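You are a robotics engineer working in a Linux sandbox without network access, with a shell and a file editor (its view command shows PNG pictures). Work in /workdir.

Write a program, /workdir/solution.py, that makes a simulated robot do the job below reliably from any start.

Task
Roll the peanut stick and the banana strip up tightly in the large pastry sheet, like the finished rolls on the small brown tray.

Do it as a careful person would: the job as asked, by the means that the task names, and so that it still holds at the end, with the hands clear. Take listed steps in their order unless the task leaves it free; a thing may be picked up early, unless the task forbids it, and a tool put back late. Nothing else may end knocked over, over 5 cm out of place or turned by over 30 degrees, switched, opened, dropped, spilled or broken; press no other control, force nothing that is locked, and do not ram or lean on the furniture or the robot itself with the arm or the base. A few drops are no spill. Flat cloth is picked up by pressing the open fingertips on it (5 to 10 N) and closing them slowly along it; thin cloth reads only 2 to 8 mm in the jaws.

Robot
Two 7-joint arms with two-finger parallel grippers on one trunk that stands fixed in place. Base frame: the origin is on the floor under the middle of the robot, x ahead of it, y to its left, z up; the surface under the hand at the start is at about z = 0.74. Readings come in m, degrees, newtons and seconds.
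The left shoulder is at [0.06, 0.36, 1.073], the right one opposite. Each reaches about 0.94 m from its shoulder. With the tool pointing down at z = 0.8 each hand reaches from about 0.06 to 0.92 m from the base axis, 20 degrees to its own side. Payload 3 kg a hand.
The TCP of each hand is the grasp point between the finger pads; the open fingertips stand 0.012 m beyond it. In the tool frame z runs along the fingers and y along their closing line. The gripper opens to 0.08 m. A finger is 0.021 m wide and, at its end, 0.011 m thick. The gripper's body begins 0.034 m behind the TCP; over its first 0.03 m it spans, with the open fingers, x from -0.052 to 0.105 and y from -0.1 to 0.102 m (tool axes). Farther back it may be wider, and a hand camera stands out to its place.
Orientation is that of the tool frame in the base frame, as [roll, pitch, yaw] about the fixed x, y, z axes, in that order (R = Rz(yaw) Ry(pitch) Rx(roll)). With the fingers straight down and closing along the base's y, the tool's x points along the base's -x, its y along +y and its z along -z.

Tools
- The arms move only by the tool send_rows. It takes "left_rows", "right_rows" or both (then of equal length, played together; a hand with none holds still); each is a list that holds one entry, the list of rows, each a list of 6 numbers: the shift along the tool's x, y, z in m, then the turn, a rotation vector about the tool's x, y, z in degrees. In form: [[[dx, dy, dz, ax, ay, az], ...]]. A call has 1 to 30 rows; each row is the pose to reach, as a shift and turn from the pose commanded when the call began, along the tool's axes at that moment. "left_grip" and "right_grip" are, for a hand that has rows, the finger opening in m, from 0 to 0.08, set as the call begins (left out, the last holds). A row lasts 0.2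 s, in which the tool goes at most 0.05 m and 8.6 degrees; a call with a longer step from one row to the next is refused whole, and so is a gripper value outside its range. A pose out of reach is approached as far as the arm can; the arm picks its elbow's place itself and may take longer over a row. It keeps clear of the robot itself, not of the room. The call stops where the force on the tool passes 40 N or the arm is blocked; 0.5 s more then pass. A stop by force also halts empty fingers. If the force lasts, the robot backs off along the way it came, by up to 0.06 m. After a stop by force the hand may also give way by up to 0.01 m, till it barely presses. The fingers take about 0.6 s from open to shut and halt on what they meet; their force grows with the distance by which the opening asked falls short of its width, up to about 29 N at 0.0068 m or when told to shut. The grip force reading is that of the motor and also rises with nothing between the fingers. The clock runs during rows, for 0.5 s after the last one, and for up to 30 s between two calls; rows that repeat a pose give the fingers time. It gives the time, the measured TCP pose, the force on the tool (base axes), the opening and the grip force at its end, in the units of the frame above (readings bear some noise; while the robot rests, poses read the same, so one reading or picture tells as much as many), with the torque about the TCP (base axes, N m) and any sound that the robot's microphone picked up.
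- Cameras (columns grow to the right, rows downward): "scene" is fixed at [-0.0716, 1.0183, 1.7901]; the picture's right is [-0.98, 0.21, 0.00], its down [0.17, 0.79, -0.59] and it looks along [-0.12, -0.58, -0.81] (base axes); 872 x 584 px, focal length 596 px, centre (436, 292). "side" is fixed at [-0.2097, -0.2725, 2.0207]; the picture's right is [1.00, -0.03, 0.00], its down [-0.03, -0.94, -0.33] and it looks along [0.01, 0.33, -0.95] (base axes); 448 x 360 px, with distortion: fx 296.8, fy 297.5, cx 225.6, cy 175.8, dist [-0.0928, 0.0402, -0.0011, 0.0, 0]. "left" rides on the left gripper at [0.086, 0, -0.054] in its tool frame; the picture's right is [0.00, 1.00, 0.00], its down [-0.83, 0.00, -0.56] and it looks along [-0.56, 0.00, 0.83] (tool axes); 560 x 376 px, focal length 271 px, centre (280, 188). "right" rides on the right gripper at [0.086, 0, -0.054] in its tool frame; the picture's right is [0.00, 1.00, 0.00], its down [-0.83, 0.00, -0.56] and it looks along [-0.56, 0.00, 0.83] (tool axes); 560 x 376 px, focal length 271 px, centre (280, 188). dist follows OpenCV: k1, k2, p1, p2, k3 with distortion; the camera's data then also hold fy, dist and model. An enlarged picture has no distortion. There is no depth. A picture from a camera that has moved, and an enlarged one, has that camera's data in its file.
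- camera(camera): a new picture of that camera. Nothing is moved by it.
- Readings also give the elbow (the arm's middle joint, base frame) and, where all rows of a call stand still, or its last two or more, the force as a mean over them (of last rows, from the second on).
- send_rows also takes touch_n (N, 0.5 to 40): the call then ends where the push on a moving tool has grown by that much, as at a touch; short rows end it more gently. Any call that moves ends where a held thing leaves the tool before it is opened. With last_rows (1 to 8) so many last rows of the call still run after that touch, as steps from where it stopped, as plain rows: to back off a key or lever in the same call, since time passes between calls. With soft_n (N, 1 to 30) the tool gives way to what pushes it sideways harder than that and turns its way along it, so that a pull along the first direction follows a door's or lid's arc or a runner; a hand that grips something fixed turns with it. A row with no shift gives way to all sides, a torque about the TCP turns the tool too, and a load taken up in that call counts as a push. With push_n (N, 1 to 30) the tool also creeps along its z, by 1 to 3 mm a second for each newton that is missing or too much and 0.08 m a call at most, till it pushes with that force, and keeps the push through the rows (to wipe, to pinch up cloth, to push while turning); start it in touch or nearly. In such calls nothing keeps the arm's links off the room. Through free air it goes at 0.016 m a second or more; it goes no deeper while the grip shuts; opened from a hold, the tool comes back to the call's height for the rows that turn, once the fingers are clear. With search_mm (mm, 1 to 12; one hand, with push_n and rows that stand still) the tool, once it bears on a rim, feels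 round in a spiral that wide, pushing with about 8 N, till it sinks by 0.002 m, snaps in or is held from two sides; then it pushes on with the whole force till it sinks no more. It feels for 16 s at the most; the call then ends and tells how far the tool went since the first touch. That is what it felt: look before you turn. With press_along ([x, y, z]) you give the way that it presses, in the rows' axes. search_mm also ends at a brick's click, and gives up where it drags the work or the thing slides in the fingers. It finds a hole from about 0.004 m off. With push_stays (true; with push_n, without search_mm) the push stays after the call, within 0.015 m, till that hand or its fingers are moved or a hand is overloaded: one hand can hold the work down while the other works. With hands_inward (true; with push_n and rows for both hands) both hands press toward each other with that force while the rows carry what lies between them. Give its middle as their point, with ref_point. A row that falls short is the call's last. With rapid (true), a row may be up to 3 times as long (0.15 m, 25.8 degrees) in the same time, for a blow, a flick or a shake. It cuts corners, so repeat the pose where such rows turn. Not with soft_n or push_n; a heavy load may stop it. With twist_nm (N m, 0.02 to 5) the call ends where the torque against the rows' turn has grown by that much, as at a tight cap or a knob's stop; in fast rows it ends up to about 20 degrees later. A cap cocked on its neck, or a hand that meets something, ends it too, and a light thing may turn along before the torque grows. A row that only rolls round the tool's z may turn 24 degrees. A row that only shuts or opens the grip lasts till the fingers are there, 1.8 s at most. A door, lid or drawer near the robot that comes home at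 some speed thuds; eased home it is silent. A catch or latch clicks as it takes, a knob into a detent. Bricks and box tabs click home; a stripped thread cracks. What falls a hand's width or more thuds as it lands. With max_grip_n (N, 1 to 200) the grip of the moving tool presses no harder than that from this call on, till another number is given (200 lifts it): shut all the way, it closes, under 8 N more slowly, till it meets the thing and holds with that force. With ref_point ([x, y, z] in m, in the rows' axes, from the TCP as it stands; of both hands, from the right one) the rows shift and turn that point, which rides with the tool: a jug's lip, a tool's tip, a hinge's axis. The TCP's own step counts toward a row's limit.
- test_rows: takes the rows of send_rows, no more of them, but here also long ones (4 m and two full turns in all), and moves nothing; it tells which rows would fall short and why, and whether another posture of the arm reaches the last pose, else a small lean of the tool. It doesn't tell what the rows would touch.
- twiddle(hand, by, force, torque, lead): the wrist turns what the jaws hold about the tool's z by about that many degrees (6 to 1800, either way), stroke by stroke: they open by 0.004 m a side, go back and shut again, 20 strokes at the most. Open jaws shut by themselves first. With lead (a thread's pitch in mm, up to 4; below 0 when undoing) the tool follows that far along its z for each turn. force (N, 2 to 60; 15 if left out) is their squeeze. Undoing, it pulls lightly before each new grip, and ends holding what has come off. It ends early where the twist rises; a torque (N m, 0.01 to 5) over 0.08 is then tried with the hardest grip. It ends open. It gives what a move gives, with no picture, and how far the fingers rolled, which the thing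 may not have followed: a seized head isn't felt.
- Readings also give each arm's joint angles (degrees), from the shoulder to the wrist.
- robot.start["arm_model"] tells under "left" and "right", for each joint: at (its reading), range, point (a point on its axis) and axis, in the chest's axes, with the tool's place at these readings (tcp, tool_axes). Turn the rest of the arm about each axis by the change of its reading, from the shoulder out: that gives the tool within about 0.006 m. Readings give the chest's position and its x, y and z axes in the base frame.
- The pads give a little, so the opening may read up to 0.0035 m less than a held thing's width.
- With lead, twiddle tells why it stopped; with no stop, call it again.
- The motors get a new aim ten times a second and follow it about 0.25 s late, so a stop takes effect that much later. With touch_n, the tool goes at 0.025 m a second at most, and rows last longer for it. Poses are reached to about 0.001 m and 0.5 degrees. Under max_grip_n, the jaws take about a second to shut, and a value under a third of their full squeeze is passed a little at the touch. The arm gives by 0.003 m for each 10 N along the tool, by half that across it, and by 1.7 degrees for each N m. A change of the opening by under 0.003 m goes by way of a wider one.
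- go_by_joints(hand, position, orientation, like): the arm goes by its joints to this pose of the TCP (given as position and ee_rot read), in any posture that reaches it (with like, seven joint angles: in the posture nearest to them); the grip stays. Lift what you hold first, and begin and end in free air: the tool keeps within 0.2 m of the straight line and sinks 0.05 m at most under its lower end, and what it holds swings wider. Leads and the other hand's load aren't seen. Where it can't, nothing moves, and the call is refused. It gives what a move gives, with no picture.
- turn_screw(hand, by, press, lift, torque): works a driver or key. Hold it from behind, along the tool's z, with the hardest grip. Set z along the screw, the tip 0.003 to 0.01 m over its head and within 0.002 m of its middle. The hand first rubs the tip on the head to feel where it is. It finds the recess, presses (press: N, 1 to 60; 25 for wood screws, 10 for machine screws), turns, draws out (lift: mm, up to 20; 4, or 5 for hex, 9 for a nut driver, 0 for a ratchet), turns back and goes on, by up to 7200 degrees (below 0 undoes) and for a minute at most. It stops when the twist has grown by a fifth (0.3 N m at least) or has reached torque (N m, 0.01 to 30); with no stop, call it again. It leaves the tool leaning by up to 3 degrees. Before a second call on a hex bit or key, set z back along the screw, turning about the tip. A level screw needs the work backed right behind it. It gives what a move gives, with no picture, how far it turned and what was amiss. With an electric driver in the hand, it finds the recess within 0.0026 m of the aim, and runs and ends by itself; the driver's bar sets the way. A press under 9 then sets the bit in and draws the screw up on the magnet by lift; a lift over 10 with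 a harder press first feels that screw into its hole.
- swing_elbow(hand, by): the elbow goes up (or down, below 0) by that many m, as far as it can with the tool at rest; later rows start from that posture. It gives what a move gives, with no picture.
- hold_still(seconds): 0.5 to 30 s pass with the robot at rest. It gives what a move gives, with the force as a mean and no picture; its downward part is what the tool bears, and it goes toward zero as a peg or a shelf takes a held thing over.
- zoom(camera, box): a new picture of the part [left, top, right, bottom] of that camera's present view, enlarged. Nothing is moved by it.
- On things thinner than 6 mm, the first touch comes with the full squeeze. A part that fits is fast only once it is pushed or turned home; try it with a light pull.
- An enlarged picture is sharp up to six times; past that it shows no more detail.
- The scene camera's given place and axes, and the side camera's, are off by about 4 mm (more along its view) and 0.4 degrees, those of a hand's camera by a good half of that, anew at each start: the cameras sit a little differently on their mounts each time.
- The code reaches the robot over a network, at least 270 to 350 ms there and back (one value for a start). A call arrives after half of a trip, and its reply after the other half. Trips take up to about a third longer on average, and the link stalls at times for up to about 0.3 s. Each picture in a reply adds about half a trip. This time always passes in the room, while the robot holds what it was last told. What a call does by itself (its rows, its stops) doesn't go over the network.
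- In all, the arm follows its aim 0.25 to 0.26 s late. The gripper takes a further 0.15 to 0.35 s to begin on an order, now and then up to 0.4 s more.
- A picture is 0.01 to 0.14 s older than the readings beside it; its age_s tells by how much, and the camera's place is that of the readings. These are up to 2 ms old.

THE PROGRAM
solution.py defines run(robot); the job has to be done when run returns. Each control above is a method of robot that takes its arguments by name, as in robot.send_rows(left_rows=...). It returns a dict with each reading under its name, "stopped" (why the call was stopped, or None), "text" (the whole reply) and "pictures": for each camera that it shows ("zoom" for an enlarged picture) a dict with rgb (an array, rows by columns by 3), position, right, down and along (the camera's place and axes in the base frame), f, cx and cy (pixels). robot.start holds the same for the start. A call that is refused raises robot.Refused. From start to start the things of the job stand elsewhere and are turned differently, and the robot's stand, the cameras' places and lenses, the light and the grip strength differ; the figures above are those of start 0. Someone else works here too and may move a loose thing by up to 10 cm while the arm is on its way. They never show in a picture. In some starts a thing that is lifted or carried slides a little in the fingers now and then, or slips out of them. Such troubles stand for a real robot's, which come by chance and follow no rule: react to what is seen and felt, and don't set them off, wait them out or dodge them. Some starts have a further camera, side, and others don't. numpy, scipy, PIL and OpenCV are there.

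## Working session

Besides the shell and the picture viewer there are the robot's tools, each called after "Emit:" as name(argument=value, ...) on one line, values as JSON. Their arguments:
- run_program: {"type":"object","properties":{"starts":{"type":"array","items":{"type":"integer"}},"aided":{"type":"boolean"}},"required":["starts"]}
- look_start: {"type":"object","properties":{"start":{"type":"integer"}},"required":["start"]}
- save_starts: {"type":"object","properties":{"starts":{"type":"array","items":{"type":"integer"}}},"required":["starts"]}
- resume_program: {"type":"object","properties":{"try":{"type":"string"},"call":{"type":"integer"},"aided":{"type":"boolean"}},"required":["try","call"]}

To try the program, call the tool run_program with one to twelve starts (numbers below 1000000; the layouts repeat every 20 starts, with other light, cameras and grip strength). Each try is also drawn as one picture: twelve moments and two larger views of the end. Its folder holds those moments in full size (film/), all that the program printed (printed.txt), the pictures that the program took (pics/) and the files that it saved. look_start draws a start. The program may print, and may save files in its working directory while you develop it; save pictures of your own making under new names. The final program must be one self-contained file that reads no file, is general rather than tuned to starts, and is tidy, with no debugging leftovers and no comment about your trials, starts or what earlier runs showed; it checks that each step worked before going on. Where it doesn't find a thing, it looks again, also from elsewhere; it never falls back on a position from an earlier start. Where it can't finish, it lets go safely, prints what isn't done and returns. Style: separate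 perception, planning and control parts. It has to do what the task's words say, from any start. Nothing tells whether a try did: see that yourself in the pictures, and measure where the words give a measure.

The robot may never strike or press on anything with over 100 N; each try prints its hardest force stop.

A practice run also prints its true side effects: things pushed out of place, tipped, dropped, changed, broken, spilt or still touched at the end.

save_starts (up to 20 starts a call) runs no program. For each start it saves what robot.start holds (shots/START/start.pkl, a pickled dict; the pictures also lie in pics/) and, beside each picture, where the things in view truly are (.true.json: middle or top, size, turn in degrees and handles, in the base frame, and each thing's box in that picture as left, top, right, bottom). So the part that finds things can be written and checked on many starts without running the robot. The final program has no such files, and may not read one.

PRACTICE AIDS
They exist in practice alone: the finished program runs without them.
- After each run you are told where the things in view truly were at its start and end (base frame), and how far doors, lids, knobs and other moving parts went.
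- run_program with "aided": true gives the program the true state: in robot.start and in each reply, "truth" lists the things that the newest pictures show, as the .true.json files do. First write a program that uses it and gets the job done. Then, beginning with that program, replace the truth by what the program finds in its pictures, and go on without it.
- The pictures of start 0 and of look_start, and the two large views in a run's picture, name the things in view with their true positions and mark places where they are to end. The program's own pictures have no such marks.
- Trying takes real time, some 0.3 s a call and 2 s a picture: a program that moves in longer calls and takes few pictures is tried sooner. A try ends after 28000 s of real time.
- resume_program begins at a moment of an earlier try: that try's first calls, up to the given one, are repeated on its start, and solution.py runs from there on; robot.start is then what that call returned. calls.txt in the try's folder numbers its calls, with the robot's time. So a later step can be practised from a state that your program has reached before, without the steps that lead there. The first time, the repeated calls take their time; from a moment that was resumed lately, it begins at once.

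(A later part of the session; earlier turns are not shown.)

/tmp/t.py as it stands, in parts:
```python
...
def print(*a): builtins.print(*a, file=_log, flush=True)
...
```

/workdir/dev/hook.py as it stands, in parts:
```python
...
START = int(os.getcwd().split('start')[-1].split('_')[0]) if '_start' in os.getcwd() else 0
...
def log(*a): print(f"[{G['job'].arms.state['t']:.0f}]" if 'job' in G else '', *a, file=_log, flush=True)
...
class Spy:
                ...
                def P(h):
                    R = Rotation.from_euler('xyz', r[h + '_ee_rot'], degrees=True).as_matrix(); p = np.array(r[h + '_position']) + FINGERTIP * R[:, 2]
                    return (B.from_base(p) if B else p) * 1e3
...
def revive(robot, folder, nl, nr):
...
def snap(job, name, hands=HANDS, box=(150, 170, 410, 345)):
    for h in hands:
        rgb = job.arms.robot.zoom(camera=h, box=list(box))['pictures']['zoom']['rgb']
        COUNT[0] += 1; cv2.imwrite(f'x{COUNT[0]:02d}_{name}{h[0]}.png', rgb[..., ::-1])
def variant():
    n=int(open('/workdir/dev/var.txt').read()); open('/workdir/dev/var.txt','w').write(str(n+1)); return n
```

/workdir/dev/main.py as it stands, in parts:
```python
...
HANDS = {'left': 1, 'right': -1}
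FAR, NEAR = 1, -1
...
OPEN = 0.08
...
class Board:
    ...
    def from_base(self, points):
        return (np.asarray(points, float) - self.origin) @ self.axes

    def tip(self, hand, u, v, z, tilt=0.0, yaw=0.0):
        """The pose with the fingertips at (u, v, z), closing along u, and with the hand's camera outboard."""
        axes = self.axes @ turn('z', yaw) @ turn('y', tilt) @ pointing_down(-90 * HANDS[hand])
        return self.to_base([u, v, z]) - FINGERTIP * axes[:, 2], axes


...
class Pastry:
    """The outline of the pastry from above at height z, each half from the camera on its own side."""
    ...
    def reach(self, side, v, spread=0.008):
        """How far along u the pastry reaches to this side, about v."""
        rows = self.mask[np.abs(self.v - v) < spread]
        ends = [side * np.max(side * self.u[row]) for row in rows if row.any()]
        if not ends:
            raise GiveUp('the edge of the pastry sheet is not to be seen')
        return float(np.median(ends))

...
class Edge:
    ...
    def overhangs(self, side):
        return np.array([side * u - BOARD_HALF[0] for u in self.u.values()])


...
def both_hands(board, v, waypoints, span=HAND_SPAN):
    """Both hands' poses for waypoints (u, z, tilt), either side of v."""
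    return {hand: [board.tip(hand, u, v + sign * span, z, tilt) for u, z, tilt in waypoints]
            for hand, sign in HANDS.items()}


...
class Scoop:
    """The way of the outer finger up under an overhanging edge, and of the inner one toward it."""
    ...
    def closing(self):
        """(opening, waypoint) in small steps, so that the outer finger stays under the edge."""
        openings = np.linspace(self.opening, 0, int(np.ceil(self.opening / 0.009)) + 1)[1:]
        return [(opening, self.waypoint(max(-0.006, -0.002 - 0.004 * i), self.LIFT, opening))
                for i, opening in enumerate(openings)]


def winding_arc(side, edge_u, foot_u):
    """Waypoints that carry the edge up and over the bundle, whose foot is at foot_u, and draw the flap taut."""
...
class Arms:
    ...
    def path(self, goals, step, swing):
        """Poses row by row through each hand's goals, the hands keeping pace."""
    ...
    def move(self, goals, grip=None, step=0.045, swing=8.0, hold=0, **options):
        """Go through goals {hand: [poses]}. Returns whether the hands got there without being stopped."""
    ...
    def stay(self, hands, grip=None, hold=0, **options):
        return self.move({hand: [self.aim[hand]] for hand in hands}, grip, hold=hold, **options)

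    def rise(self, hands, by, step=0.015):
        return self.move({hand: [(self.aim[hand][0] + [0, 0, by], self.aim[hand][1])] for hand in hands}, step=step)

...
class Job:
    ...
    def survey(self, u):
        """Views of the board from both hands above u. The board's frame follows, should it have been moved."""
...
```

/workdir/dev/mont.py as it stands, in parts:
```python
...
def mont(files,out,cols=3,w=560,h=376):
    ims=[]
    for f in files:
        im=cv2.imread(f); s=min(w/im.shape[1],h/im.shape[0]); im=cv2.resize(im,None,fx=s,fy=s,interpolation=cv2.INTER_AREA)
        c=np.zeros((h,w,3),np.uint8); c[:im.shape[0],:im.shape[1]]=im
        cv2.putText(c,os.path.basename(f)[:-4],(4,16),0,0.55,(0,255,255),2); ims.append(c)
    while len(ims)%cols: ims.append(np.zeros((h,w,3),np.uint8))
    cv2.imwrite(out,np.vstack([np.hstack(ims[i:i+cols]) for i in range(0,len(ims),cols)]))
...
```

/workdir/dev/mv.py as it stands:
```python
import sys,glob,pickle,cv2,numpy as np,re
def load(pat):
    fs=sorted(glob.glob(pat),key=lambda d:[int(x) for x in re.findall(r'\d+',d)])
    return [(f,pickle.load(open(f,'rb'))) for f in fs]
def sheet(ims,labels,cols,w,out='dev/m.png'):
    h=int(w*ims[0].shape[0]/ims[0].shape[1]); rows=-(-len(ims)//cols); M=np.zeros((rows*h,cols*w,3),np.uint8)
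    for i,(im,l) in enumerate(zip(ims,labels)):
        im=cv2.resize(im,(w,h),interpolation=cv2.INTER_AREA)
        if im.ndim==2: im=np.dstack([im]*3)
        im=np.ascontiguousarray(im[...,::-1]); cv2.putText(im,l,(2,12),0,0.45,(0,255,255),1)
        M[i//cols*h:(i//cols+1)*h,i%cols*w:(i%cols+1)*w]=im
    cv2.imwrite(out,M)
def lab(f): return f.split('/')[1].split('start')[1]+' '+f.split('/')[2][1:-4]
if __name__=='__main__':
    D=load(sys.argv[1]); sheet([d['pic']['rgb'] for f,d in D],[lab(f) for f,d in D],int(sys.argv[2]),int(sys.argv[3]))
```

```bash
cd /workdir; ls -d runs/02[4-9]*; cat runs/02[456]_start518/calls.log | cut -c1-200
```

```text
runs/024_start518
runs/025_start518
runs/026_start518
[156.4] None send_rows {'max_grip_n': 200, 'left_rows': 3, 'left_grip': 0.0444} | l [102.5  67.5  46.8] F[0.2, -0.8, 0.1] w 0.044 g 0.1 | r [101.7 -68.1  46.2] F[0.5, -0.3, -1.1] w 0.0446 g 0.0 
[158.3] None send_rows {'left_rows': 5} | l [102.4  68.4  -3.8] F[0.5, -0.4, 0.2] w 0.044 g 0.1 | r [101.1 -67.4  -3.2] F[0.9, 0.5, -0.5] w 0.0446 g 0.0 
[161.0] None send_rows {'left_rows': 9} | l [89.1 67.   9.3] F[-1.0, 0.2, 0.2] w 0.044 g 0.1 | r [ 87.9 -68.6   7.6] F[-0.3, 0.3, -0.3] w 0.0446 g 0.1 
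[163.6] None send_rows {'left_rows': 1, 'left_grip': 0.0355} | l [89.6 67.7  7.8] F[-0.6, -0.2, -0.3] w 0.036 g 0.1 | r [ 89.9 -68.4   7.9] F[0.0, 0.2, 0.4] w 0.0357 g 0.1 
[165.2] None send_rows {'left_rows': 1, 'left_grip': 0.0267} | l [91.1 68.1  6.6] F[0.1, -0.5, 0.8] w 0.0271 g 0.0 | r [ 90.8 -68.5   6.4] F[-0.4, 0.0, 0.3] w 0.0265 g 0.0 
[166.8] None send_rows {'left_rows': 1, 'left_grip': 0.0178} | l [95.3 66.6  4.5] F[0.2, -0.4, -0.2] w 0.0181 g 0.0 | r [ 95.8 -68.1   5.6] F[-0.9, -1.2, 0.0] w 0.0176 g 0.1 
[168.4] None send_rows {'left_rows': 1, 'left_grip': 0.0089} | l [99.4 67.4  4.7] F[-0.3, -0.1, 0.2] w 0.0078 g 0.1 | r [ 99.8 -68.8   4.7] F[0.5, 0.0, 0.7] w 0.009 g 0.1 
[170.1] None send_rows {'left_rows': 4, 'left_grip': 0.0} | l [104.3  68.1   2.9] F[-1.1, -0.5, 1.5] w 0.0015 g 43.9 | r [103.4 -68.3   3.4] F[-0.2, 0.3, 1.0] w 0.0019 g 43.3 
[172.1] None send_rows {'left_rows': 1} | l [104.7  68.2  14.9] F[-0.2, -0.3, -0.9] w 0.0015 g 43.5 | r [104.4 -69.1  14.3] F[0.1, -0.1, -0.6] w 0.0019 g 43.7 
[156.4] None send_rows {'max_grip_n': 200, 'left_rows': 3, 'left_grip': 0.0444} | l [104.5  67.1  46.7] F[0.4, -0.7, 0.1] w 0.044 g 0.1 | r [103.9 -67.5  46.4] F[0.6, -0.3, -1.2] w 0.0446 g 0.0 
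[158.3] None send_rows {'left_rows': 5} | l [105.9  68.9  -2.9] F[-0.1, 0.5, 0.7] w 0.044 g 0.1 | r [103.7 -68.5  -3.3] F[-0.1, 0.3, -0.7] w 0.0446 g 0.1 
[161.2] None send_rows {'left_rows': 10} | l [90.2 67.1  7.9] F[1.0, 0.0, 0.2] w 0.044 g 0.0 | r [ 89.7 -68.3   7.6] F[-0.3, 0.2, -1.0] w 0.0446 g 0.0 
[163.7] None send_rows {'left_rows': 1, 'left_grip': 0.0355} | l [90.2 67.3  7.8] F[0.9, -0.3, 0.4] w 0.0358 g 0.0 | r [ 90.  -68.2   7.8] F[-0.3, -0.3, -0.7] w 0.0356 g 0.0 
[165.3] None send_rows {'left_rows': 1, 'left_grip': 0.0267} | l [90.8 68.2  6.8] F[0.4, -0.4, 0.2] w 0.0271 g 0.0 | r [ 91.5 -68.    6.4] F[0.8, 0.4, -0.7] w 0.0266 g 0.0 
[166.9] None send_rows {'left_rows': 1, 'left_grip': 0.0178} | l [95.5 67.1  5.1] F[0.3, 0.7, -0.8] w 0.0181 g 0.0 | r [ 95.3 -68.6   5.3] F[-0.2, 0.5, 0.3] w 0.0177 g 0.1 
[168.5] None send_rows {'left_rows': 1, 'left_grip': 0.0089} | l [100.2  67.5   4.3] F[0.5, 0.1, -0.6] w 0.0079 g 0.1 | r [100.  -68.7   4.8] F[-0.2, -0.6, 0.5] w 0.0095 g 0.1 
[170.2] None send_rows {'left_rows': 4, 'left_grip': 0.0} | l [104.8  67.9   3.6] F[-0.1, -0.3, 0.7] w 0.0014 g 43.9 | r [103.6 -68.9   3. ] F[-0.2, 0.1, 0.0] w 0.0015 g 44.2 
[172.2] None send_rows {'left_rows': 1} | l [104.   67.7  15.2] F[0.1, -0.5, -0.3] w 0.0014 g 44.4 | r [104.1 -69.5  14.5] F[-0.5, -0.6, -0.2] w 0.0015 g 44.1 
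[156.4] None send_rows {'max_grip_n': 200, 'left_rows': 3, 'left_grip': 0.0444} | l [99.4 67.6 45.8] F[0.4, -0.3, -0.3] w 0.0438 g 0.1 | r [ 98.6 -68.2  46.5] F[-0.2, 0.3, 0.3] w 0.0447 g 0.0 
[158.3] None send_rows {'left_rows': 5} | l [100.3  68.7  -2.2] F[0.6, -0.2, 0.1] w 0.0438 g 0.1 | r [ 98.8 -67.8  -3.8] F[0.7, 0.5, -0.6] w 0.0447 g 0.0 
[161.0] None send_rows {'left_rows': 9} | l [88.9 67.5  8.7] F[-1.0, 0.2, 0.2] w 0.0438 g 0.1 | r [ 88.3 -68.3   8.8] F[-0.3, 0.3, -0.3] w 0.0447 g 0.1 
[163.6] None send_rows {'left_rows': 1, 'left_grip': 0.0355} | l [90.1 66.5  7.6] F[-0.6, -0.2, -0.3] w 0.036 g 0.1 | r [ 89.7 -68.1   7.3] F[-0.4, 0.2, -0.4] w 0.0357 g 0.0 
[165.2] None send_rows {'left_rows': 1, 'left_grip': 0.0267} | l [90.8 67.6  6.6] F[0.4, -0.7, -0.3] w 0.027 g 0.1 | r [ 91.  -68.1   6.2] F[0.7, -0.8, 0.1] w 0.0265 g 0.0 
[166.8] None send_rows {'left_rows': 1, 'left_grip': 0.0178} | l [95.4 67.7  5. ] F[0.5, 0.3, -0.1] w 0.0182 g 0.0 | r [ 96.1 -68.8   5.4] F[-0.2, 0.6, 0.5] w 0.0174 g 0.1 
[168.3] None send_rows {'left_rows': 1, 'left_grip': 0.0089} | l [99.9 67.7  4.2] F[-0.1, -1.0, -0.2] w 0.008 g 0.1 | r [ 99.7 -69.    5.1] F[0.5, 0.8, 0.0] w 0.0091 g 0.0 
[170.0] None send_rows {'left_rows': 4, 'left_grip': 0.0} | l [104.9  67.5   3.1] F[-0.4, -0.8, 0.2] w 0.0015 g 44.3 | r [103.6 -67.9   2.9] F[0.4, -0.2, 0.9] w 0.0016 g 44.2 
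[172.1] None send_rows {'left_rows': 1} | l [104.7  67.7  14.8] F[0.0, -0.2, -0.8] w 0.0015 g 43.5 | r [103.8 -68.1  14.9] F[0.1, 0.1, -0.4] w 0.0016 g 43.7 
```

Emit:
resume_program(try="021_start518", call=74)

```text
start 518: the program ran to its end; ended at 173 s after 15 calls; force stops 0; side effects: wr sheet is still touched; picture: runs/027_start518/film.png
truly, at the start (base frame, m): large pastry sheet middle [0.479, -0.1, 0.756]; peanut stick middle [0.517, 0.149, 0.752], turned 88.0 degrees; banana strip middle [0.563, 0.16, 0.752], turned -90.0 degrees; filling dish middle [0.535, 0.16, 0.745], turned -90.0 degrees; blue pastry board middle [0.511, -0.104, 0.748], turned -80.0 degrees; finished pastry roll middle [0.764, -0.055, 0.754], turned -90.0 degrees
truly, at the end (base frame, m): large pastry sheet middle [0.545, -0.098, 0.759]; peanut stick middle [0.543, -0.095, 0.765], turned 100.0 degrees; banana strip middle [0.559, -0.093, 0.765], turned -80.0 degrees; blue pastry board middle [0.512, -0.104, 0.748], turned -80.0 degrees; finished pastry roll middle [0.764, -0.055, 0.754], turned -90.0 degrees; small brown tray middle [0.794, -0.056, 0.751], turned -93.0 degrees; filling dish middle [0.535, 0.16, 0.745], turned -90.0 degrees; finished pastry roll middle [0.822, -0.057, 0.754], turned -97.0 degrees
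```

Emit:
resume_program(try="021_start518", call=74)

```text
start 518: the program ran to its end; ended at 173 s after 15 calls; force stops 0; side effects: wr sheet is still touched; picture: runs/028_start518/film.png
truly, at the start (base frame, m): large pastry sheet middle [0.479, -0.1, 0.756]; peanut stick middle [0.517, 0.149, 0.752], turned 88.0 degrees; banana strip middle [0.563, 0.16, 0.752], turned -90.0 degrees; filling dish middle [0.535, 0.16, 0.745], turned -90.0 degrees; blue pastry board middle [0.511, -0.104, 0.748], turned -80.0 degrees; finished pastry roll middle [0.764, -0.055, 0.754], turned -90.0 degrees
truly, at the end (base frame, m): large pastry sheet middle [0.545, -0.098, 0.759]; peanut stick middle [0.543, -0.095, 0.765], turned 100.0 degrees; banana strip middle [0.558, -0.093, 0.765], turned -80.0 degrees; blue pastry board middle [0.512, -0.104, 0.748], turned -80.0 degrees; finished pastry roll middle [0.764, -0.055, 0.754], turned -90.0 degrees; small brown tray middle [0.794, -0.056, 0.751], turned -93.0 degrees; filling dish middle [0.535, 0.16, 0.745], turned -90.0 degrees; finished pastry roll middle [0.822, -0.057, 0.754], turned -97.0 degrees
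```

```bash
cd /workdir; tail -qn1 runs/02[78]_start518/calls.log | cut -c1-200; cat > dev/mx.py <<'E'
import sys,glob,re; sys.path.insert(0,'dev'); from mont import mont
fs=sorted(glob.glob(sys.argv[1]),key=lambda d:[int(x) for x in re.findall(r'\d+',d)][:3]); w=int(sys.argv[3])
mont(fs,'dev/m.png',int(sys.argv[2]),w,int(w*376/560))
E
python3 dev/mx.py 'runs/02[4-8]_start518/x*.png' 6 320
```

```text
[172.0] None send_rows {'left_rows': 1} | l [103.9  67.6  15.4] F[-0.3, -0.4, -0.6] w 0.0012 g 43.5 | r [103.7 -68.7  14.5] F[0.1, -0.7, 0.7] w 0.0016 g 43.6 
[172.0] None send_rows {'left_rows': 1} | l [104.2  68.1  15.3] F[-0.1, 0.0, 0.1] w 0.0013 g 44.0 | r [104.2 -69.8  14.3] F[-0.5, 0.2, 0.5] w 0.0013 g 43.9 
```

View /workdir/dev/m.png

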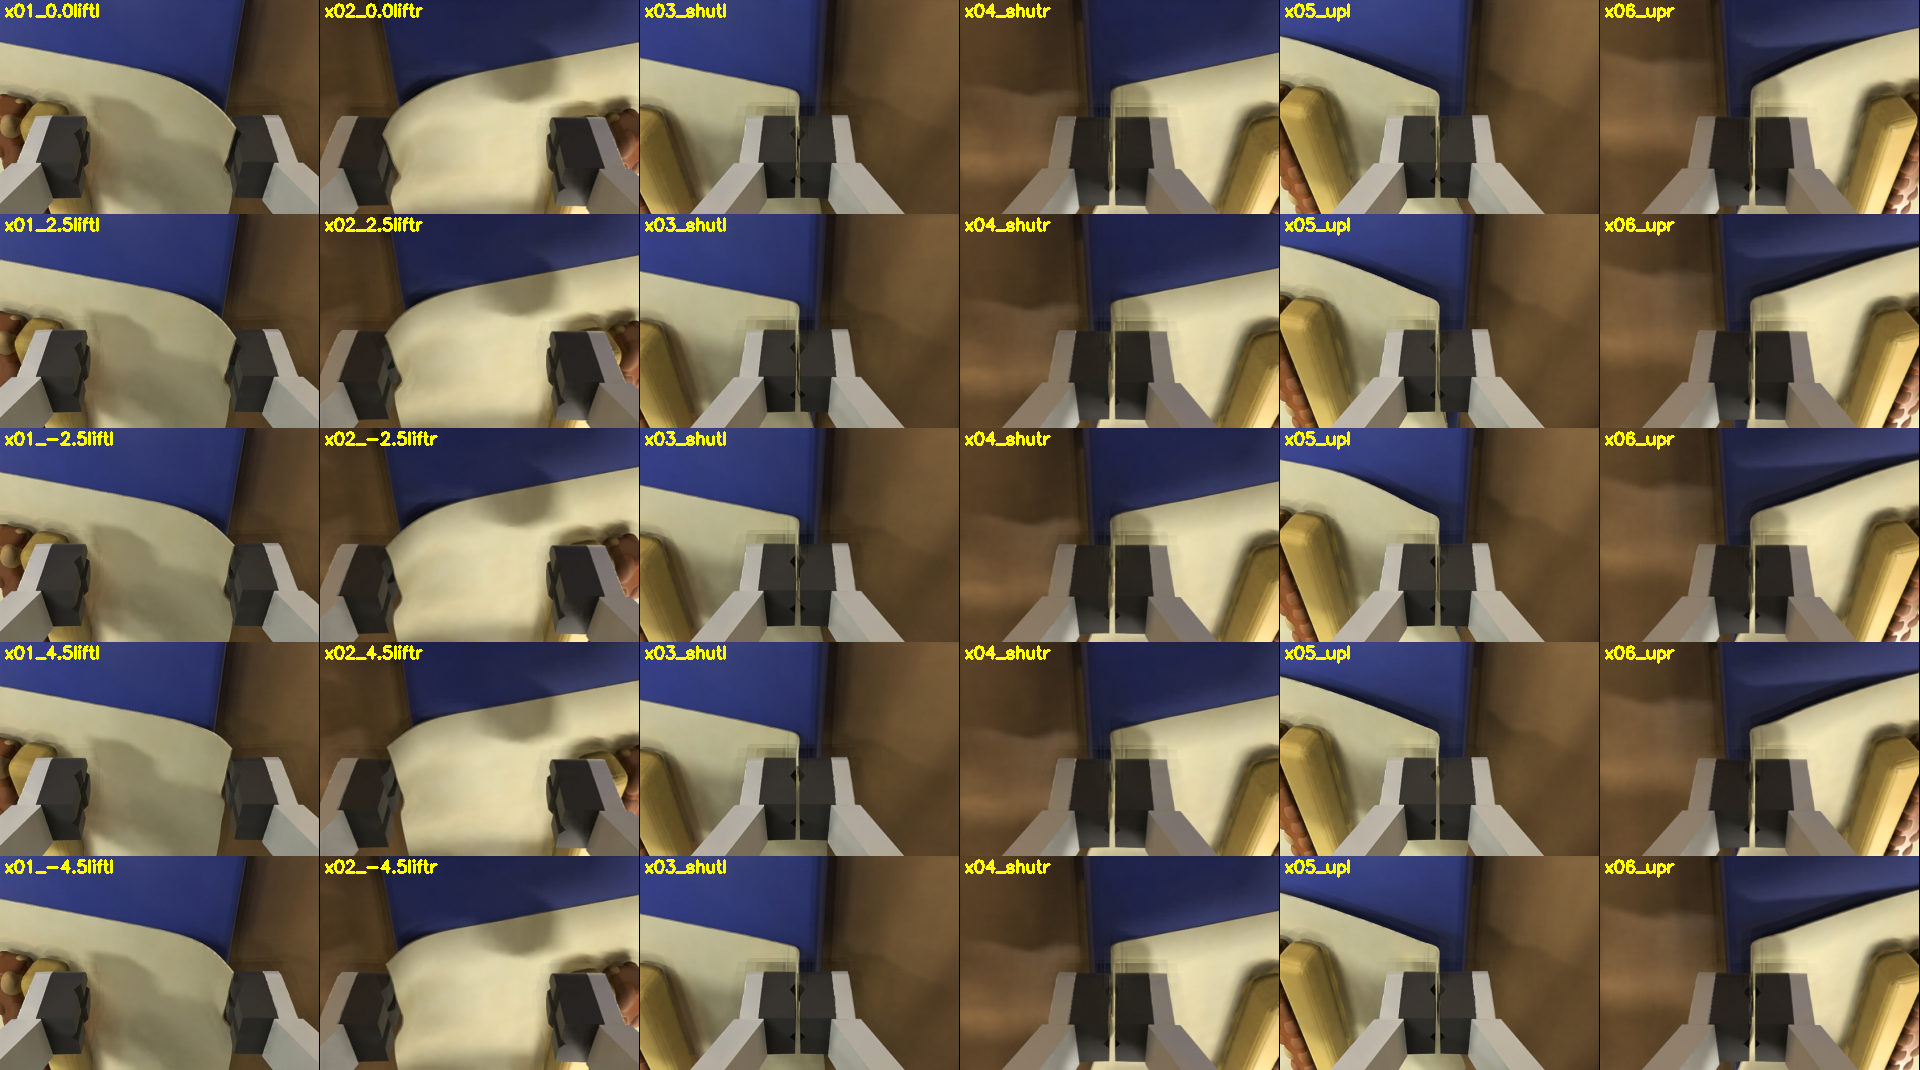

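```bash
cd /workdir && ls runs/021_start510/v2[2-5]* runs/021_start512/v2[2-5]* && cat > dev/exp.py <<'E'
def run(robot):
    job=revive(robot,f'021_start{START}',24,25); A=job.arms; side=NEAR; B=job.board
    V=variant(); mode,step,span=[('push',0.002,0.06),('pos',0.002,0.06),('pos',0.004,0.06),('push',0.001,0.06)][V%4]
    log(mode,step,span)
    for it in range(2):
        views=job.survey(-0.07); B=job.board
        edge=Pastry(views,B).edge(NEAR); P=Pastry(views,B,z=0.012)
        back={h:P.reach(FAR,edge.v+k*0.05) for h,k in HANDS.items()}; log('back',[b*1e3 for b in back.values()])
        if np.abs(edge.overhangs(NEAR)-0.0105).max()<0.003: break
        opening=min(OPEN,min(back[h]+0.003-edge.u[h] for h in HANDS)-0.031)
        start={h:back[h]+0.003-opening/2 for h in HANDS}
        way={h:-0.1205-edge.u[h]-0.002 for h in HANDS}
        tilt=-1.5; drop=np.sin(np.radians(1.5))*(opening/2+0.005)
        poses=lambda part,z: {h:[B.tip(h,start[h]+part*way[h],edge.v+k*span,z+drop,tilt)] for h,k in HANDS.items()}
        A.move(poses(0,0.04),opening,max_grip_n=200); A.move(poses(0,0.04)); A.move(poses(0,0.005),step=0.012); 
        A.move(poses(0,0.0012),step=0.002); snap(job,'down',box=(0,100,560,376))
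        if mode=='push':
            A.stay(HANDS,hold=3,push_n=8)
            for part in (0.5,1):
                g=poses(part,0)
                for h in HANDS: g[h][0][0][2]=A.aim[h][0][2]
                A.move(g,step=step,push_n=8)
        else:
            A.move(poses(0,-0.0015),step=0.001,hold=2)
            for part in (0.33,0.66,1):
                g=poses(part,0)
                for h in HANDS: g[h][0][0][2]=A.aim[h][0][2]
                A.move(g,step=step)
        snap(job,'end',box=(0,100,560,376))
        A.rise(HANDS,0.03)
    views=job.survey(-0.07); edge=Pastry(views,job.board).edge(NEAR); snap(job,'top',box=(60,60,460,330))
E
echo 0 > dev/var.txt; cat dev/main.py dev/hook.py dev/exp.py > solution.py
```

```text
runs/021_start510/v22_firmbundle_left.pkl
runs/021_start510/v23_firmbundle_right.pkl
runs/021_start510/v24_slideoutN_left.pkl
runs/021_start510/v25_slideoutN_right.pkl
runs/021_start512/v22_firmbundle_left.pkl
runs/021_start512/v23_firmbundle_right.pkl
runs/021_start512/v24_slideoutN_left.pkl
runs/021_start512/v25_slideoutN_right.pkl
```

Emit:
resume_program(try="021_start510", call=100, aided=true)

```text
start 510: the program ran to its end; ended at 229 s after 23 calls; force stops 0; side effects: none; picture: runs/029_start510/film.png
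truly, at the start (base frame, m): large pastry sheet middle [0.479, -0.05, 0.755]; peanut stick middle [0.4, 0.232, 0.748], turned -69.0 degrees; banana strip middle [0.694, 0.234, 0.748], turned 42.0 degrees; blue pastry board middle [0.526, -0.041, 0.748], turned -86.0 degrees; filling dish middle [0.535, 0.21, 0.745], turned -90.0 degrees; finished pastry roll middle [0.766, -0.048, 0.754], turned -89.0 degrees; small brown tray middle [0.797, -0.049, 0.751], turned -92.0 degrees; finished pastry roll middle [0.824, -0.051, 0.754], turned -96.0 degrees
truly, at the end (base frame, m): large pastry sheet middle [0.476, -0.055, 0.761]; peanut stick middle [0.483, -0.052, 0.765], turned -85.0 degrees; banana strip middle [0.499, -0.051, 0.765], turned 95.0 degrees; blue pastry board middle [0.526, -0.041, 0.748], turned -86.0 degrees; filling dish middle [0.535, 0.21, 0.745], turned -90.0 degrees; finished pastry roll middle [0.766, -0.048, 0.754], turned -89.0 degrees; small brown tray middle [0.797, -0.049, 0.751], turned -92.0 degrees; finished pastry roll middle [0.824, -0.051, 0.754], turned -96.0 degrees
```

```bash
cd /workdir; cat runs/029_start510/log.txt runs/029_start510/calls.log | cut -c1-220;  python3 dev/mx.py 'runs/029_*/x*.png' 4 480
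```

```text
[199] push 0.002 0.06
[200] survey -70.0 -> . Board([525.8 -39.6] 3.78) sheet u[ 54.  93. -47. -53.] v-19 p[ 28. -11.   9.] b[ 44. -11.   9.]
[200] edge -1 -> Edge(v -8.0 u [-48.0, -52.0]) 
[200] back [87.00000000000021, 55.500000000000185]
[211]    push [(array([50.8, 50.9,  1.8]), [-1.5, 1.5, 8.3]), (array([ 19.3, -68.2,   1.8]), [-0.4, -1.5, 7.9])] gap 0.244
[216]    push [(array([14.3, 52.2,  2. ]), [5.3, -0.6, 9.1]), (array([-14.8, -67.6,   1.9]), [6.5, 1.4, 9.6])] gap 0.262
[220]    push [(array([-23.7,  52.3,   2. ]), [5.6, 1.7, 9.5]), (array([-51.8, -67.9,   1.8]), [6.9, 0.3, 9.3])] gap 0.277
[224] survey -70.0 -> . Board([525.3 -40.1] 3.85) sheet u[ -15.   20. -117. -122.] v-17 p[-43.  -9.   9.] b[-27.  -9.   9.]
[224] edge -1 -> Edge(v -7.5 u [-119.0, -120.7]) 
[224] back [15.750000000000153, -14.499999999999874]
[227] survey -70.0 -> . Board([525.3 -40. ] 3.82) sheet u[ -15.   20. -117. -122.] v-17 p[-43.  -9.   9.] b[-27.  -9.   9.]
[227] edge -1 -> Edge(v -7.5 u [-119.0, -121.0]) 
[200.5] None send_rows {'left_rows': 1, 'left_grip': 0.08} | l [-69.8 105.6 109.6] F[0.1, -0.3, 0.3] w 0.0798 g 0.0 | r [ -69.9 -105.   109.9] F[0.1, -0.1, 0.4] w 0.0798 g 0.0 
[203.9] None send_rows {'max_grip_n': 200, 'left_rows': 4, 'left_grip': 0.0795} | l [48.8 51.9 40.8] F[0.5, 0.0, -0.8] w 0.0798 g 0.1 | r [ 19.8 -68.7  41.7] F[-0.3, -0.9, 0.8] w 0.0798 g 0.1 
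[205.0] None send_rows {'left_rows': 1} | l [50.6 51.7 40.6] F[-0.5, -0.3, -0.6] w 0.0798 g 0.0 | r [ 19.3 -68.   40.7] F[-1.0, -0.4, 0.4] w 0.0798 g 0.0 
[206.7] None send_rows {'left_rows': 3} | l [50.9 52.   6.7] F[0.5, 0.8, -1.0] w 0.0798 g 0.0 | r [ 18.5 -67.1   7.3] F[-1.0, -0.4, 0.7] w 0.0798 g 0.2 
[208.2] None send_rows {'left_rows': 3} | l [50.8 51.1  2.4] F[-0.2, 0.2, 0.2] w 0.0798 g 0.1 | r [ 19.5 -68.1   2.6] F[0.8, -0.3, -1.0] w 0.0798 g 0.0 
[210.8] None send_rows {'push_n': 8, 'left_rows': 4} | l [51.  50.9  1.8] F[-1.5, 1.5, 8.3] w 0.0798 g 0.0 | r [ 19.4 -68.2   1.8] F[-0.4, -1.5, 7.9] w 0.0798 g 0.3 
[215.7] None send_rows {'push_n': 8, 'left_rows': 20} | l [14.5 52.2  2. ] F[5.3, -0.6, 9.1] w 0.0788 g 0.1 | r [-14.6 -67.6   1.9] F[6.5, 1.4, 9.6] w 0.0791 g 0.0 
[220.5] None send_rows {'push_n': 8, 'left_rows': 20} | l [-23.4  52.3   2. ] F[5.6, 1.7, 9.5] w 0.0788 g 0.1 | r [-51.6 -67.8   1.8] F[6.9, 0.3, 9.3] w 0.079 g 0.1 
[223.0] None send_rows {'left_rows': 3} | l [-26.   52.4  28. ] F[-0.7, 0.6, -0.1] w 0.0798 g 0.1 | r [-54.3 -68.2  27.7] F[0.7, 0.0, 0.4] w 0.0799 g 0.0 
[224.4] None send_rows {'left_rows': 3, 'left_grip': 0.08} | l [-71.  104.6 110.1] F[0.3, 0.2, 0.4] w 0.0798 g 0.0 | r [ -68.6 -106.7  110.5] F[0.2, 0.6, -0.1] w 0.0799 g 0.0 
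[226.8] None send_rows {'left_rows': 1, 'left_grip': 0.08} | l [-70.7 105.1 110.7] F[-0.2, -0.2, 0.4] w 0.0798 g 0.2 | r [ -70.3 -104.1  110.5] F[0.1, 1.0, 0.5] w 0.0799 g 0.1 
```

View /workdir/dev/m.png

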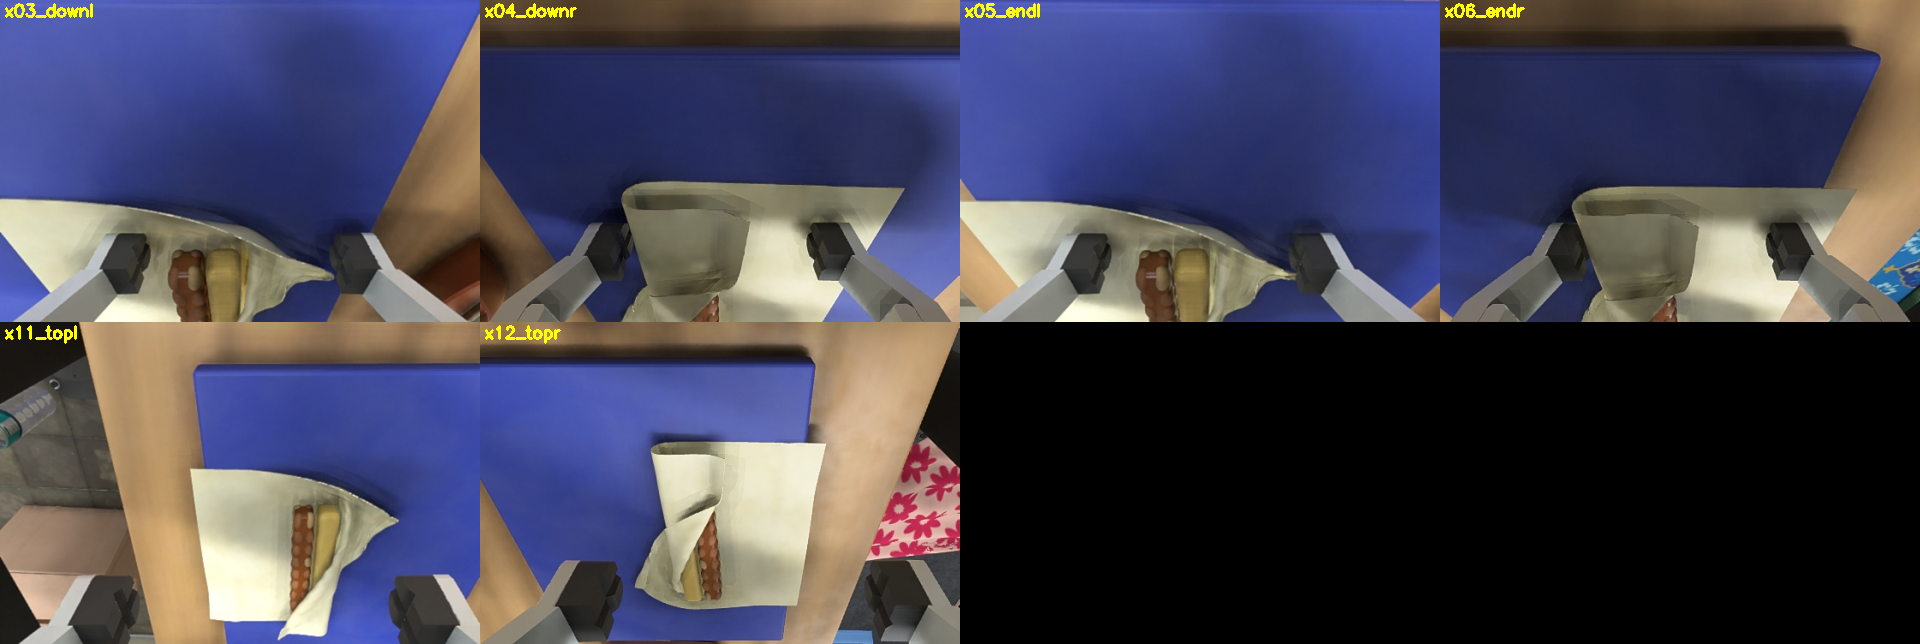

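```bash
cd /workdir && python3 - <<'E'
import sys; sys.path.insert(0,'dev')
from mv import *
a=load('runs/021_start518/v21*.pkl')[0][1]['pic']['rgb'][180:376,40:332]
b=cv2.imread('runs/021_start518/film/09_200s.png'); print(b.shape)
a=np.clip(a.astype(float)*1.5,0,255).astype(np.uint8)
cv2.imwrite('dev/m.png',cv2.resize(a[...,::-1],None,fx=4,fy=4,interpolation=cv2.INTER_CUBIC))
E
ls runs/029_start510/film runs/029_start510/pics | tr '\n' ' '; cat runs/029_start510/calls.txt | sed -n 80,104p | tr '\n' ';'
```

```text
(400, 640, 3)
runs/029_start510/film: 00_0s.png 01_17s.png 02_38s.png 03_53s.png 04_73s.png 05_86s.png 06_109s.png 07_122s.png 08_154s.png 09_174s.png 10_207s.png 11_229s.png  runs/029_start510/pics: 125_right.json 125_right.png 127_left.json 127_left.png 128_right.json 128_right.png 134_zoom.json 134_zoom.png 135_zoom.json 135_zoom.png 140_zoom.json 140_zoom.png 141_zoom.json 141_zoom.png 144_left.json 144_left.png 145_right.json 145_right.png 147_left.json 147_left.png 148_right.json 148_right.png 149_zoom.json 149_zoom.png 150_zoom.json 150_zoom.png 80 164.9 s send_rows;81 166.5 s send_rows;82 168.1 s send_rows;83 173.8 s send_rows;84 175.1 s send_rows;85 177.7 s send_rows;86 179.6 s send_rows;87 179.9 s camera;88 180.4 s camera;89 181.8 s send_rows;90 182.2 s camera;91 182.7 s camera;92 185.0 s send_rows;93 186.2 s send_rows;94 187.9 s send_rows;95 193.7 s send_rows;96 195.3 s send_rows;97 197.0 s send_rows;98 198.6 s send_rows;99 198.8 s camera;100 199.3 s camera;101 200.5 s send_rows;102 200.8 s camera;103 201.3 s camera;104 203.9 s send_rows;
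```

View /workdir/dev/m.png

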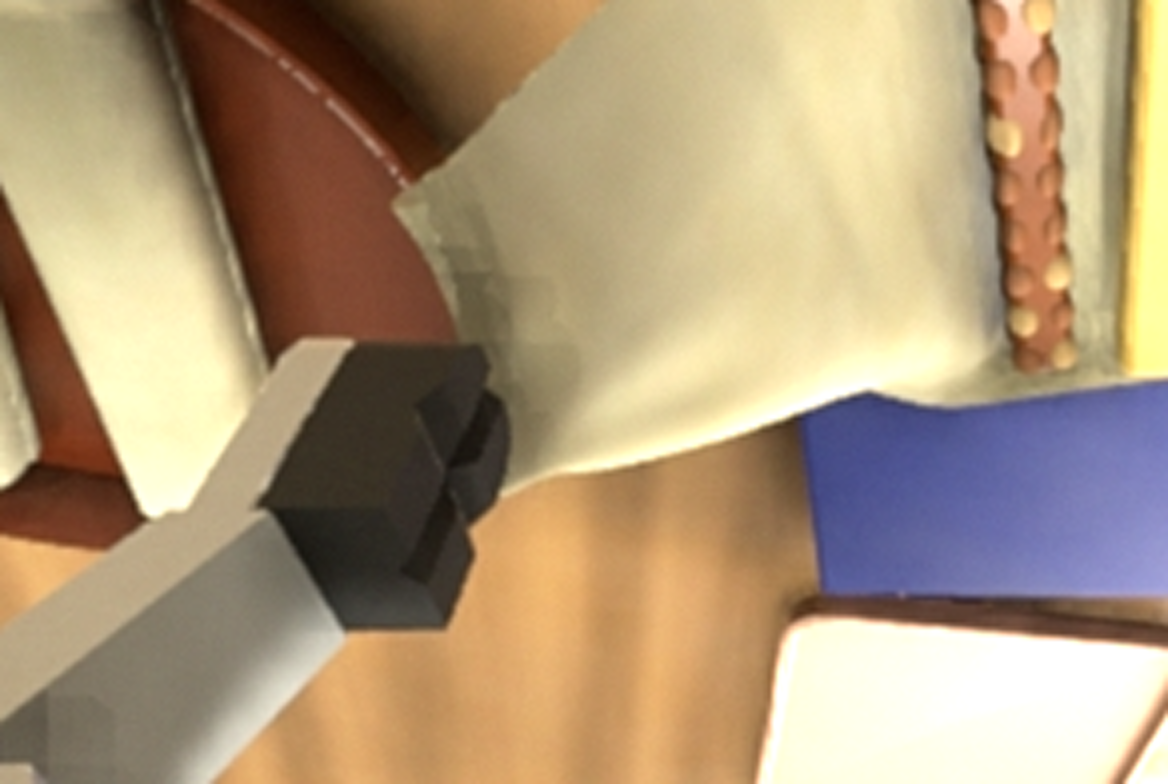

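```bash
cd /workdir && sed -n 74,86p runs/029_start510/calls.txt | tr '\n' ';'; cat > dev/exp.py <<'E'
def top(job):
    r=job.arms.robot.camera(camera='scene'); t=[x for x in r['truth'] if x['name']=='large pastry sheet'][0]
    return round((t['top_z']-0.756)*1e3), np.round(job.board.from_base(t['corners'])*1e3).astype(int).tolist()
def run(robot):
    job=revive(robot,f'021_start{START}',18,19); A=job.arms; side=FAR; B=job.board
    V=variant()
    edge=Edge(-0.0105,{'left':0.1213,'right':0.1175}); foot=0.0553
    arc=winding_arc(side,0.1194,foot)
    if V==0:
        A.move(both_hands(B,edge.v,[Scoop(side,0.0094).closing()[-1][1]]),0.0,hold=3,max_grip_n=200)
    else:
        A.move(both_hands(B,edge.v,[Scoop(side,0.0094).closing()[-1][1]]),0.0002,hold=3,max_grip_n=200)
    snap(job,'shut',['left'])
    A.move(both_hands(B, edge.v, arc), step=0.007, swing=4); snap(job,'arc',['left'])
    A.stay(HANDS, 0.008); snap(job,'open',['left'])
    u, z, tilt = arc[-1]
    A.move(both_hands(B, edge.v, [(u - side * 0.012, z + 0.002, tilt)]),step=0.006); snap(job,'on',['left'])
    A.move(both_hands(B, edge.v, [(u - side * 0.02, 0.055, 0)]),step=0.006); snap(job,'up'); log(top(job))
E
echo 0 > dev/var.txt; cat dev/main.py dev/hook.py dev/exp.py > solution.py
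```

```text
74 154.3 s send_rows;75 155.1 s send_rows;76 157.3 s send_rows;77 160.5 s send_rows;78 162.0 s send_rows;79 163.6 s send_rows;80 164.9 s send_rows;81 166.5 s send_rows;82 168.1 s send_rows;83 173.8 s send_rows;84 175.1 s send_rows;85 177.7 s send_rows;86 179.6 s send_rows;
```

Emit:
resume_program(try="021_start510", call=81, aided=true)

```text
start 510: the program ran to its end; ended at 182 s after 12 calls; force stops 0; side effects: none; picture: runs/030_start510/film.png
truly, at the start (base frame, m): large pastry sheet middle [0.479, -0.05, 0.755]; peanut stick middle [0.4, 0.232, 0.748], turned -69.0 degrees; banana strip middle [0.694, 0.234, 0.748], turned 42.0 degrees; blue pastry board middle [0.526, -0.041, 0.748], turned -86.0 degrees; filling dish middle [0.535, 0.21, 0.745], turned -90.0 degrees; finished pastry roll middle [0.766, -0.048, 0.754], turned -89.0 degrees; small brown tray middle [0.797, -0.049, 0.751], turned -92.0 degrees; finished pastry roll middle [0.824, -0.051, 0.754], turned -96.0 degrees
truly, at the end (base frame, m): large pastry sheet middle [0.547, -0.052, 0.761]; peanut stick middle [0.556, -0.049, 0.765], turned -89.0 degrees; banana strip middle [0.572, -0.048, 0.765], turned 92.0 degrees; blue pastry board middle [0.526, -0.041, 0.748], turned -86.0 degrees; filling dish middle [0.535, 0.21, 0.745], turned -90.0 degrees; finished pastry roll middle [0.766, -0.048, 0.754], turned -89.0 degrees; small brown tray middle [0.797, -0.049, 0.751], turned -92.0 degrees; finished pastry roll middle [0.824, -0.051, 0.754], turned -96.0 degrees
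```

Emit:
resume_program(try="021_start510", call=81, aided=true)

```text
start 510: the program ran to its end; ended at 182 s after 12 calls; force stops 0; side effects: none; picture: runs/031_start510/film.png
truly, at the start (base frame, m): large pastry sheet middle [0.479, -0.05, 0.755]; peanut stick middle [0.4, 0.232, 0.748], turned -69.0 degrees; banana strip middle [0.694, 0.234, 0.748], turned 42.0 degrees; blue pastry board middle [0.526, -0.041, 0.748], turned -86.0 degrees; filling dish middle [0.535, 0.21, 0.745], turned -90.0 degrees; finished pastry roll middle [0.766, -0.048, 0.754], turned -89.0 degrees; small brown tray middle [0.797, -0.049, 0.751], turned -92.0 degrees; finished pastry roll middle [0.824, -0.051, 0.754], turned -96.0 degrees
truly, at the end (base frame, m): large pastry sheet middle [0.547, -0.052, 0.761]; peanut stick middle [0.555, -0.049, 0.765], turned -89.0 degrees; banana strip middle [0.572, -0.048, 0.765], turned 91.0 degrees; blue pastry board middle [0.526, -0.041, 0.748], turned -86.0 degrees; filling dish middle [0.535, 0.21, 0.745], turned -90.0 degrees; finished pastry roll middle [0.766, -0.048, 0.754], turned -89.0 degrees; small brown tray middle [0.797, -0.049, 0.751], turned -92.0 degrees; finished pastry roll middle [0.824, -0.051, 0.754], turned -96.0 degrees
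```

```bash
cd /workdir; cat runs/03[01]_start510/log.txt runs/03[01]_start510/calls.log | cut -c1-220;  python3 dev/mx.py 'runs/03[01]_*/x*.png' 6 330
```

```text
[181] (26, [[54, -95, 5], [95, 39, 1], [-47, 77, 0], [-53, -93, 0]])
[181] (26, [[53, -95, 6], [95, 37, 10], [-47, 77, 1], [-52, -93, 0]])
[168.1] None send_rows {'max_grip_n': 200, 'left_rows': 4, 'left_grip': 0.0} | l [104.2  57.5   2.6] F[-0.1, -0.5, 0.1] w 0.0 g 28.2 | r [103.9 -78.1   3.1] F[-0.1, -0.2, 0.1] w 0.0015 g 37.5 
[174.3] None send_rows {'left_rows': 24} | l [12.3 57.7 22.4] F[0.3, 0.9, 0.7] w 0.0 g 28.9 | r [ 14.8 -77.6  22.8] F[0.4, -0.2, -0.5] w 0.0015 g 36.8 
[176.2] None send_rows {'left_rows': 1, 'left_grip': 0.008} | l [12.2 57.5 22.4] F[0.4, -0.1, -0.5] w 0.0078 g 0.0 | r [ 14.9 -77.5  22.8] F[-0.3, -0.2, 0.1] w 0.0073 g 0.2 
[178.2] None send_rows {'left_rows': 3} | l [ 2.6 58.  24.5] F[0.3, -0.8, -0.9] w 0.0078 g 0.0 | r [  1.8 -79.3  23.7] F[1.2, 0.5, 0.4] w 0.0073 g 0.1 
[180.8] None send_rows {'left_rows': 6} | l [-7.  56.5 56. ] F[-0.8, 0.1, 0.4] w 0.0078 g 0.0 | r [ -6.6 -78.6  54.8] F[-0.2, -0.1, -0.1] w 0.0073 g 0.0 
[168.1] None send_rows {'max_grip_n': 200, 'left_rows': 4, 'left_grip': 0.0002} | l [104.1  57.6   2.5] F[-0.1, -0.5, 0.1] w 0.0 g 28.2 | r [104.6 -77.6   3.2] F[-0.1, -0.1, 0.1] w 0.0015 g 37.5 
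[174.3] None send_rows {'left_rows': 24} | l [12.7 57.3 22.2] F[0.4, 0.9, 0.7] w 0.0 g 28.9 | r [ 14.3 -77.9  22.3] F[0.5, -0.1, -0.5] w 0.0015 g 36.8 
[176.2] None send_rows {'left_rows': 1, 'left_grip': 0.008} | l [12.7 57.2 22.3] F[0.4, -0.1, -0.5] w 0.0078 g 0.0 | r [ 14.5 -77.9  22.4] F[-0.3, -0.2, 0.1] w 0.0073 g 0.2 
[178.2] None send_rows {'left_rows': 3} | l [ 2.1 57.4 24.7] F[0.2, -0.9, -0.9] w 0.0078 g 0.0 | r [  1.6 -79.1  24.1] F[1.0, 0.6, 0.4] w 0.0073 g 0.1 
[180.7] None send_rows {'left_rows': 6} | l [-7.2 57.5 55.4] F[-1.0, 0.1, 0.4] w 0.0078 g 0.0 | r [ -6.8 -78.9  55.4] F[-0.3, -0.1, 0.4] w 0.0073 g 0.0 
```

View /workdir/dev/m.png

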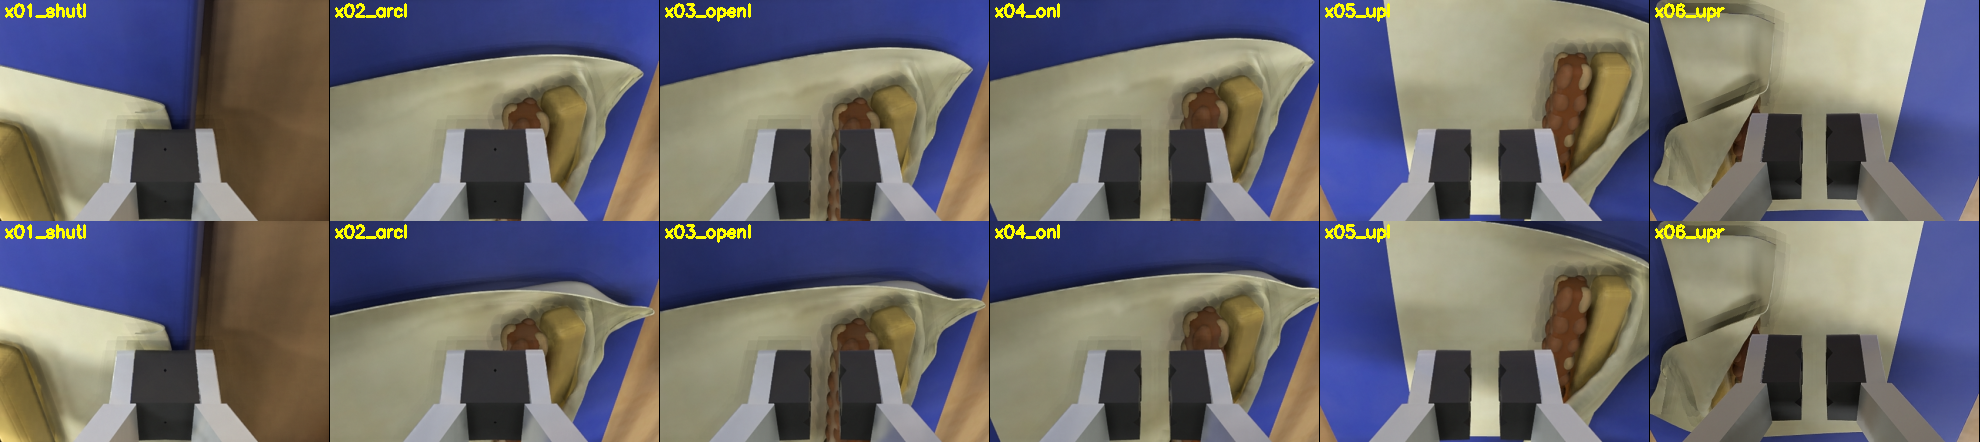

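```bash
cd /workdir && cat > dev/exp.py <<'E'
def run(robot):
    job=revive(robot,f'021_start{START}',24,25); A=job.arms; side=NEAR; B=job.board
    V=variant(); mode,step,span=[('push',0.002,0.06),('pos',0.002,0.06),('pos',0.004,0.06),('push',0.001,0.06)][V%4]
    log(mode,step,span)
    for it in range(2):
        views=job.survey(-0.07); B=job.board
        edge=Pastry(views,B).edge(NEAR); P=Pastry(views,B,z=0.012)
        back={h:P.reach(FAR,edge.v+k*0.05) for h,k in HANDS.items()}; log('back',[b*1e3 for b in back.values()])
        if np.abs(edge.overhangs(NEAR)-0.0105).max()<0.003: break
        opening=min(OPEN,min(back[h]+0.003-edge.u[h] for h in HANDS)-0.031)
        start={h:back[h]+0.003-opening/2 for h in HANDS}
        way={h:-0.1205-edge.u[h]-0.002 for h in HANDS}
        tilt=-1.5; drop=np.sin(np.radians(1.5))*(opening/2+0.005)
        poses=lambda part,z: {h:[B.tip(h,start[h]+part*way[h],edge.v+k*span,z+drop,tilt)] for h,k in HANDS.items()}
        A.move(poses(0,0.04),opening,max_grip_n=200); A.move(poses(0,0.005),step=0.012); 
        A.move(poses(0,0.0008),step=0.002)
        if mode=='push':
            A.stay(HANDS,hold=3,push_n=8)
            for part in (0.5,1):
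                g=poses(part,0)
                for h in HANDS: g[h][0][0][2]=A.aim[h][0][2]
                A.move(g,step=step,push_n=8)
        else:
            A.move(poses(0,-0.002),step=0.001,hold=2)
            for part in (0.33,0.66,1):
                g=poses(part,0)
                for h in HANDS: g[h][0][0][2]=A.aim[h][0][2]
                A.move(g,step=step)
        A.rise(HANDS,0.03)
    snap(job,'top',box=(60,60,460,330))
E
echo 0 > dev/var.txt; cat dev/main.py dev/hook.py dev/exp.py > solution.py
```

```text
(no output)
```

Emit:
resume_program(try="021_start512", call=98, aided=true)

```text
start 512: the program ran to its end; ended at 230 s after 22 calls; force stops 1, the hardest at 40 N; side effects: none; picture: runs/032_start512/film.png
truly, at the start (base frame, m): large pastry sheet middle [0.329, 0.0, 0.756]; peanut stick middle [0.328, 0.275, 0.752], turned -88.0 degrees; banana strip middle [0.413, 0.26, 0.752], turned -90.0 degrees; finished pastry roll middle [0.598, 0.059, 0.754], turned -86.0 degrees; small brown tray middle [0.628, 0.059, 0.751], turned -89.0 degrees; finished pastry roll middle [0.656, 0.06, 0.754], turned -93.0 degrees; blue pastry board middle [0.345, 0.007, 0.748], turned -92.0 degrees; filling dish middle [0.385, 0.26, 0.745], turned -90.0 degrees
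truly, at the end (base frame, m): large pastry sheet middle [0.291, 0.004, 0.763]; peanut stick middle [0.301, 0.0, 0.765], turned -90.0 degrees; banana strip middle [0.317, 0.009, 0.765], turned -90.0 degrees; blue pastry board middle [0.345, 0.007, 0.748], turned -92.0 degrees; filling dish middle [0.385, 0.26, 0.745], turned -90.0 degrees; finished pastry roll middle [0.598, 0.059, 0.754], turned -86.0 degrees; small brown tray middle [0.628, 0.059, 0.751], turned -89.0 degrees; finished pastry roll middle [0.656, 0.06, 0.754], turned -93.0 degrees
```

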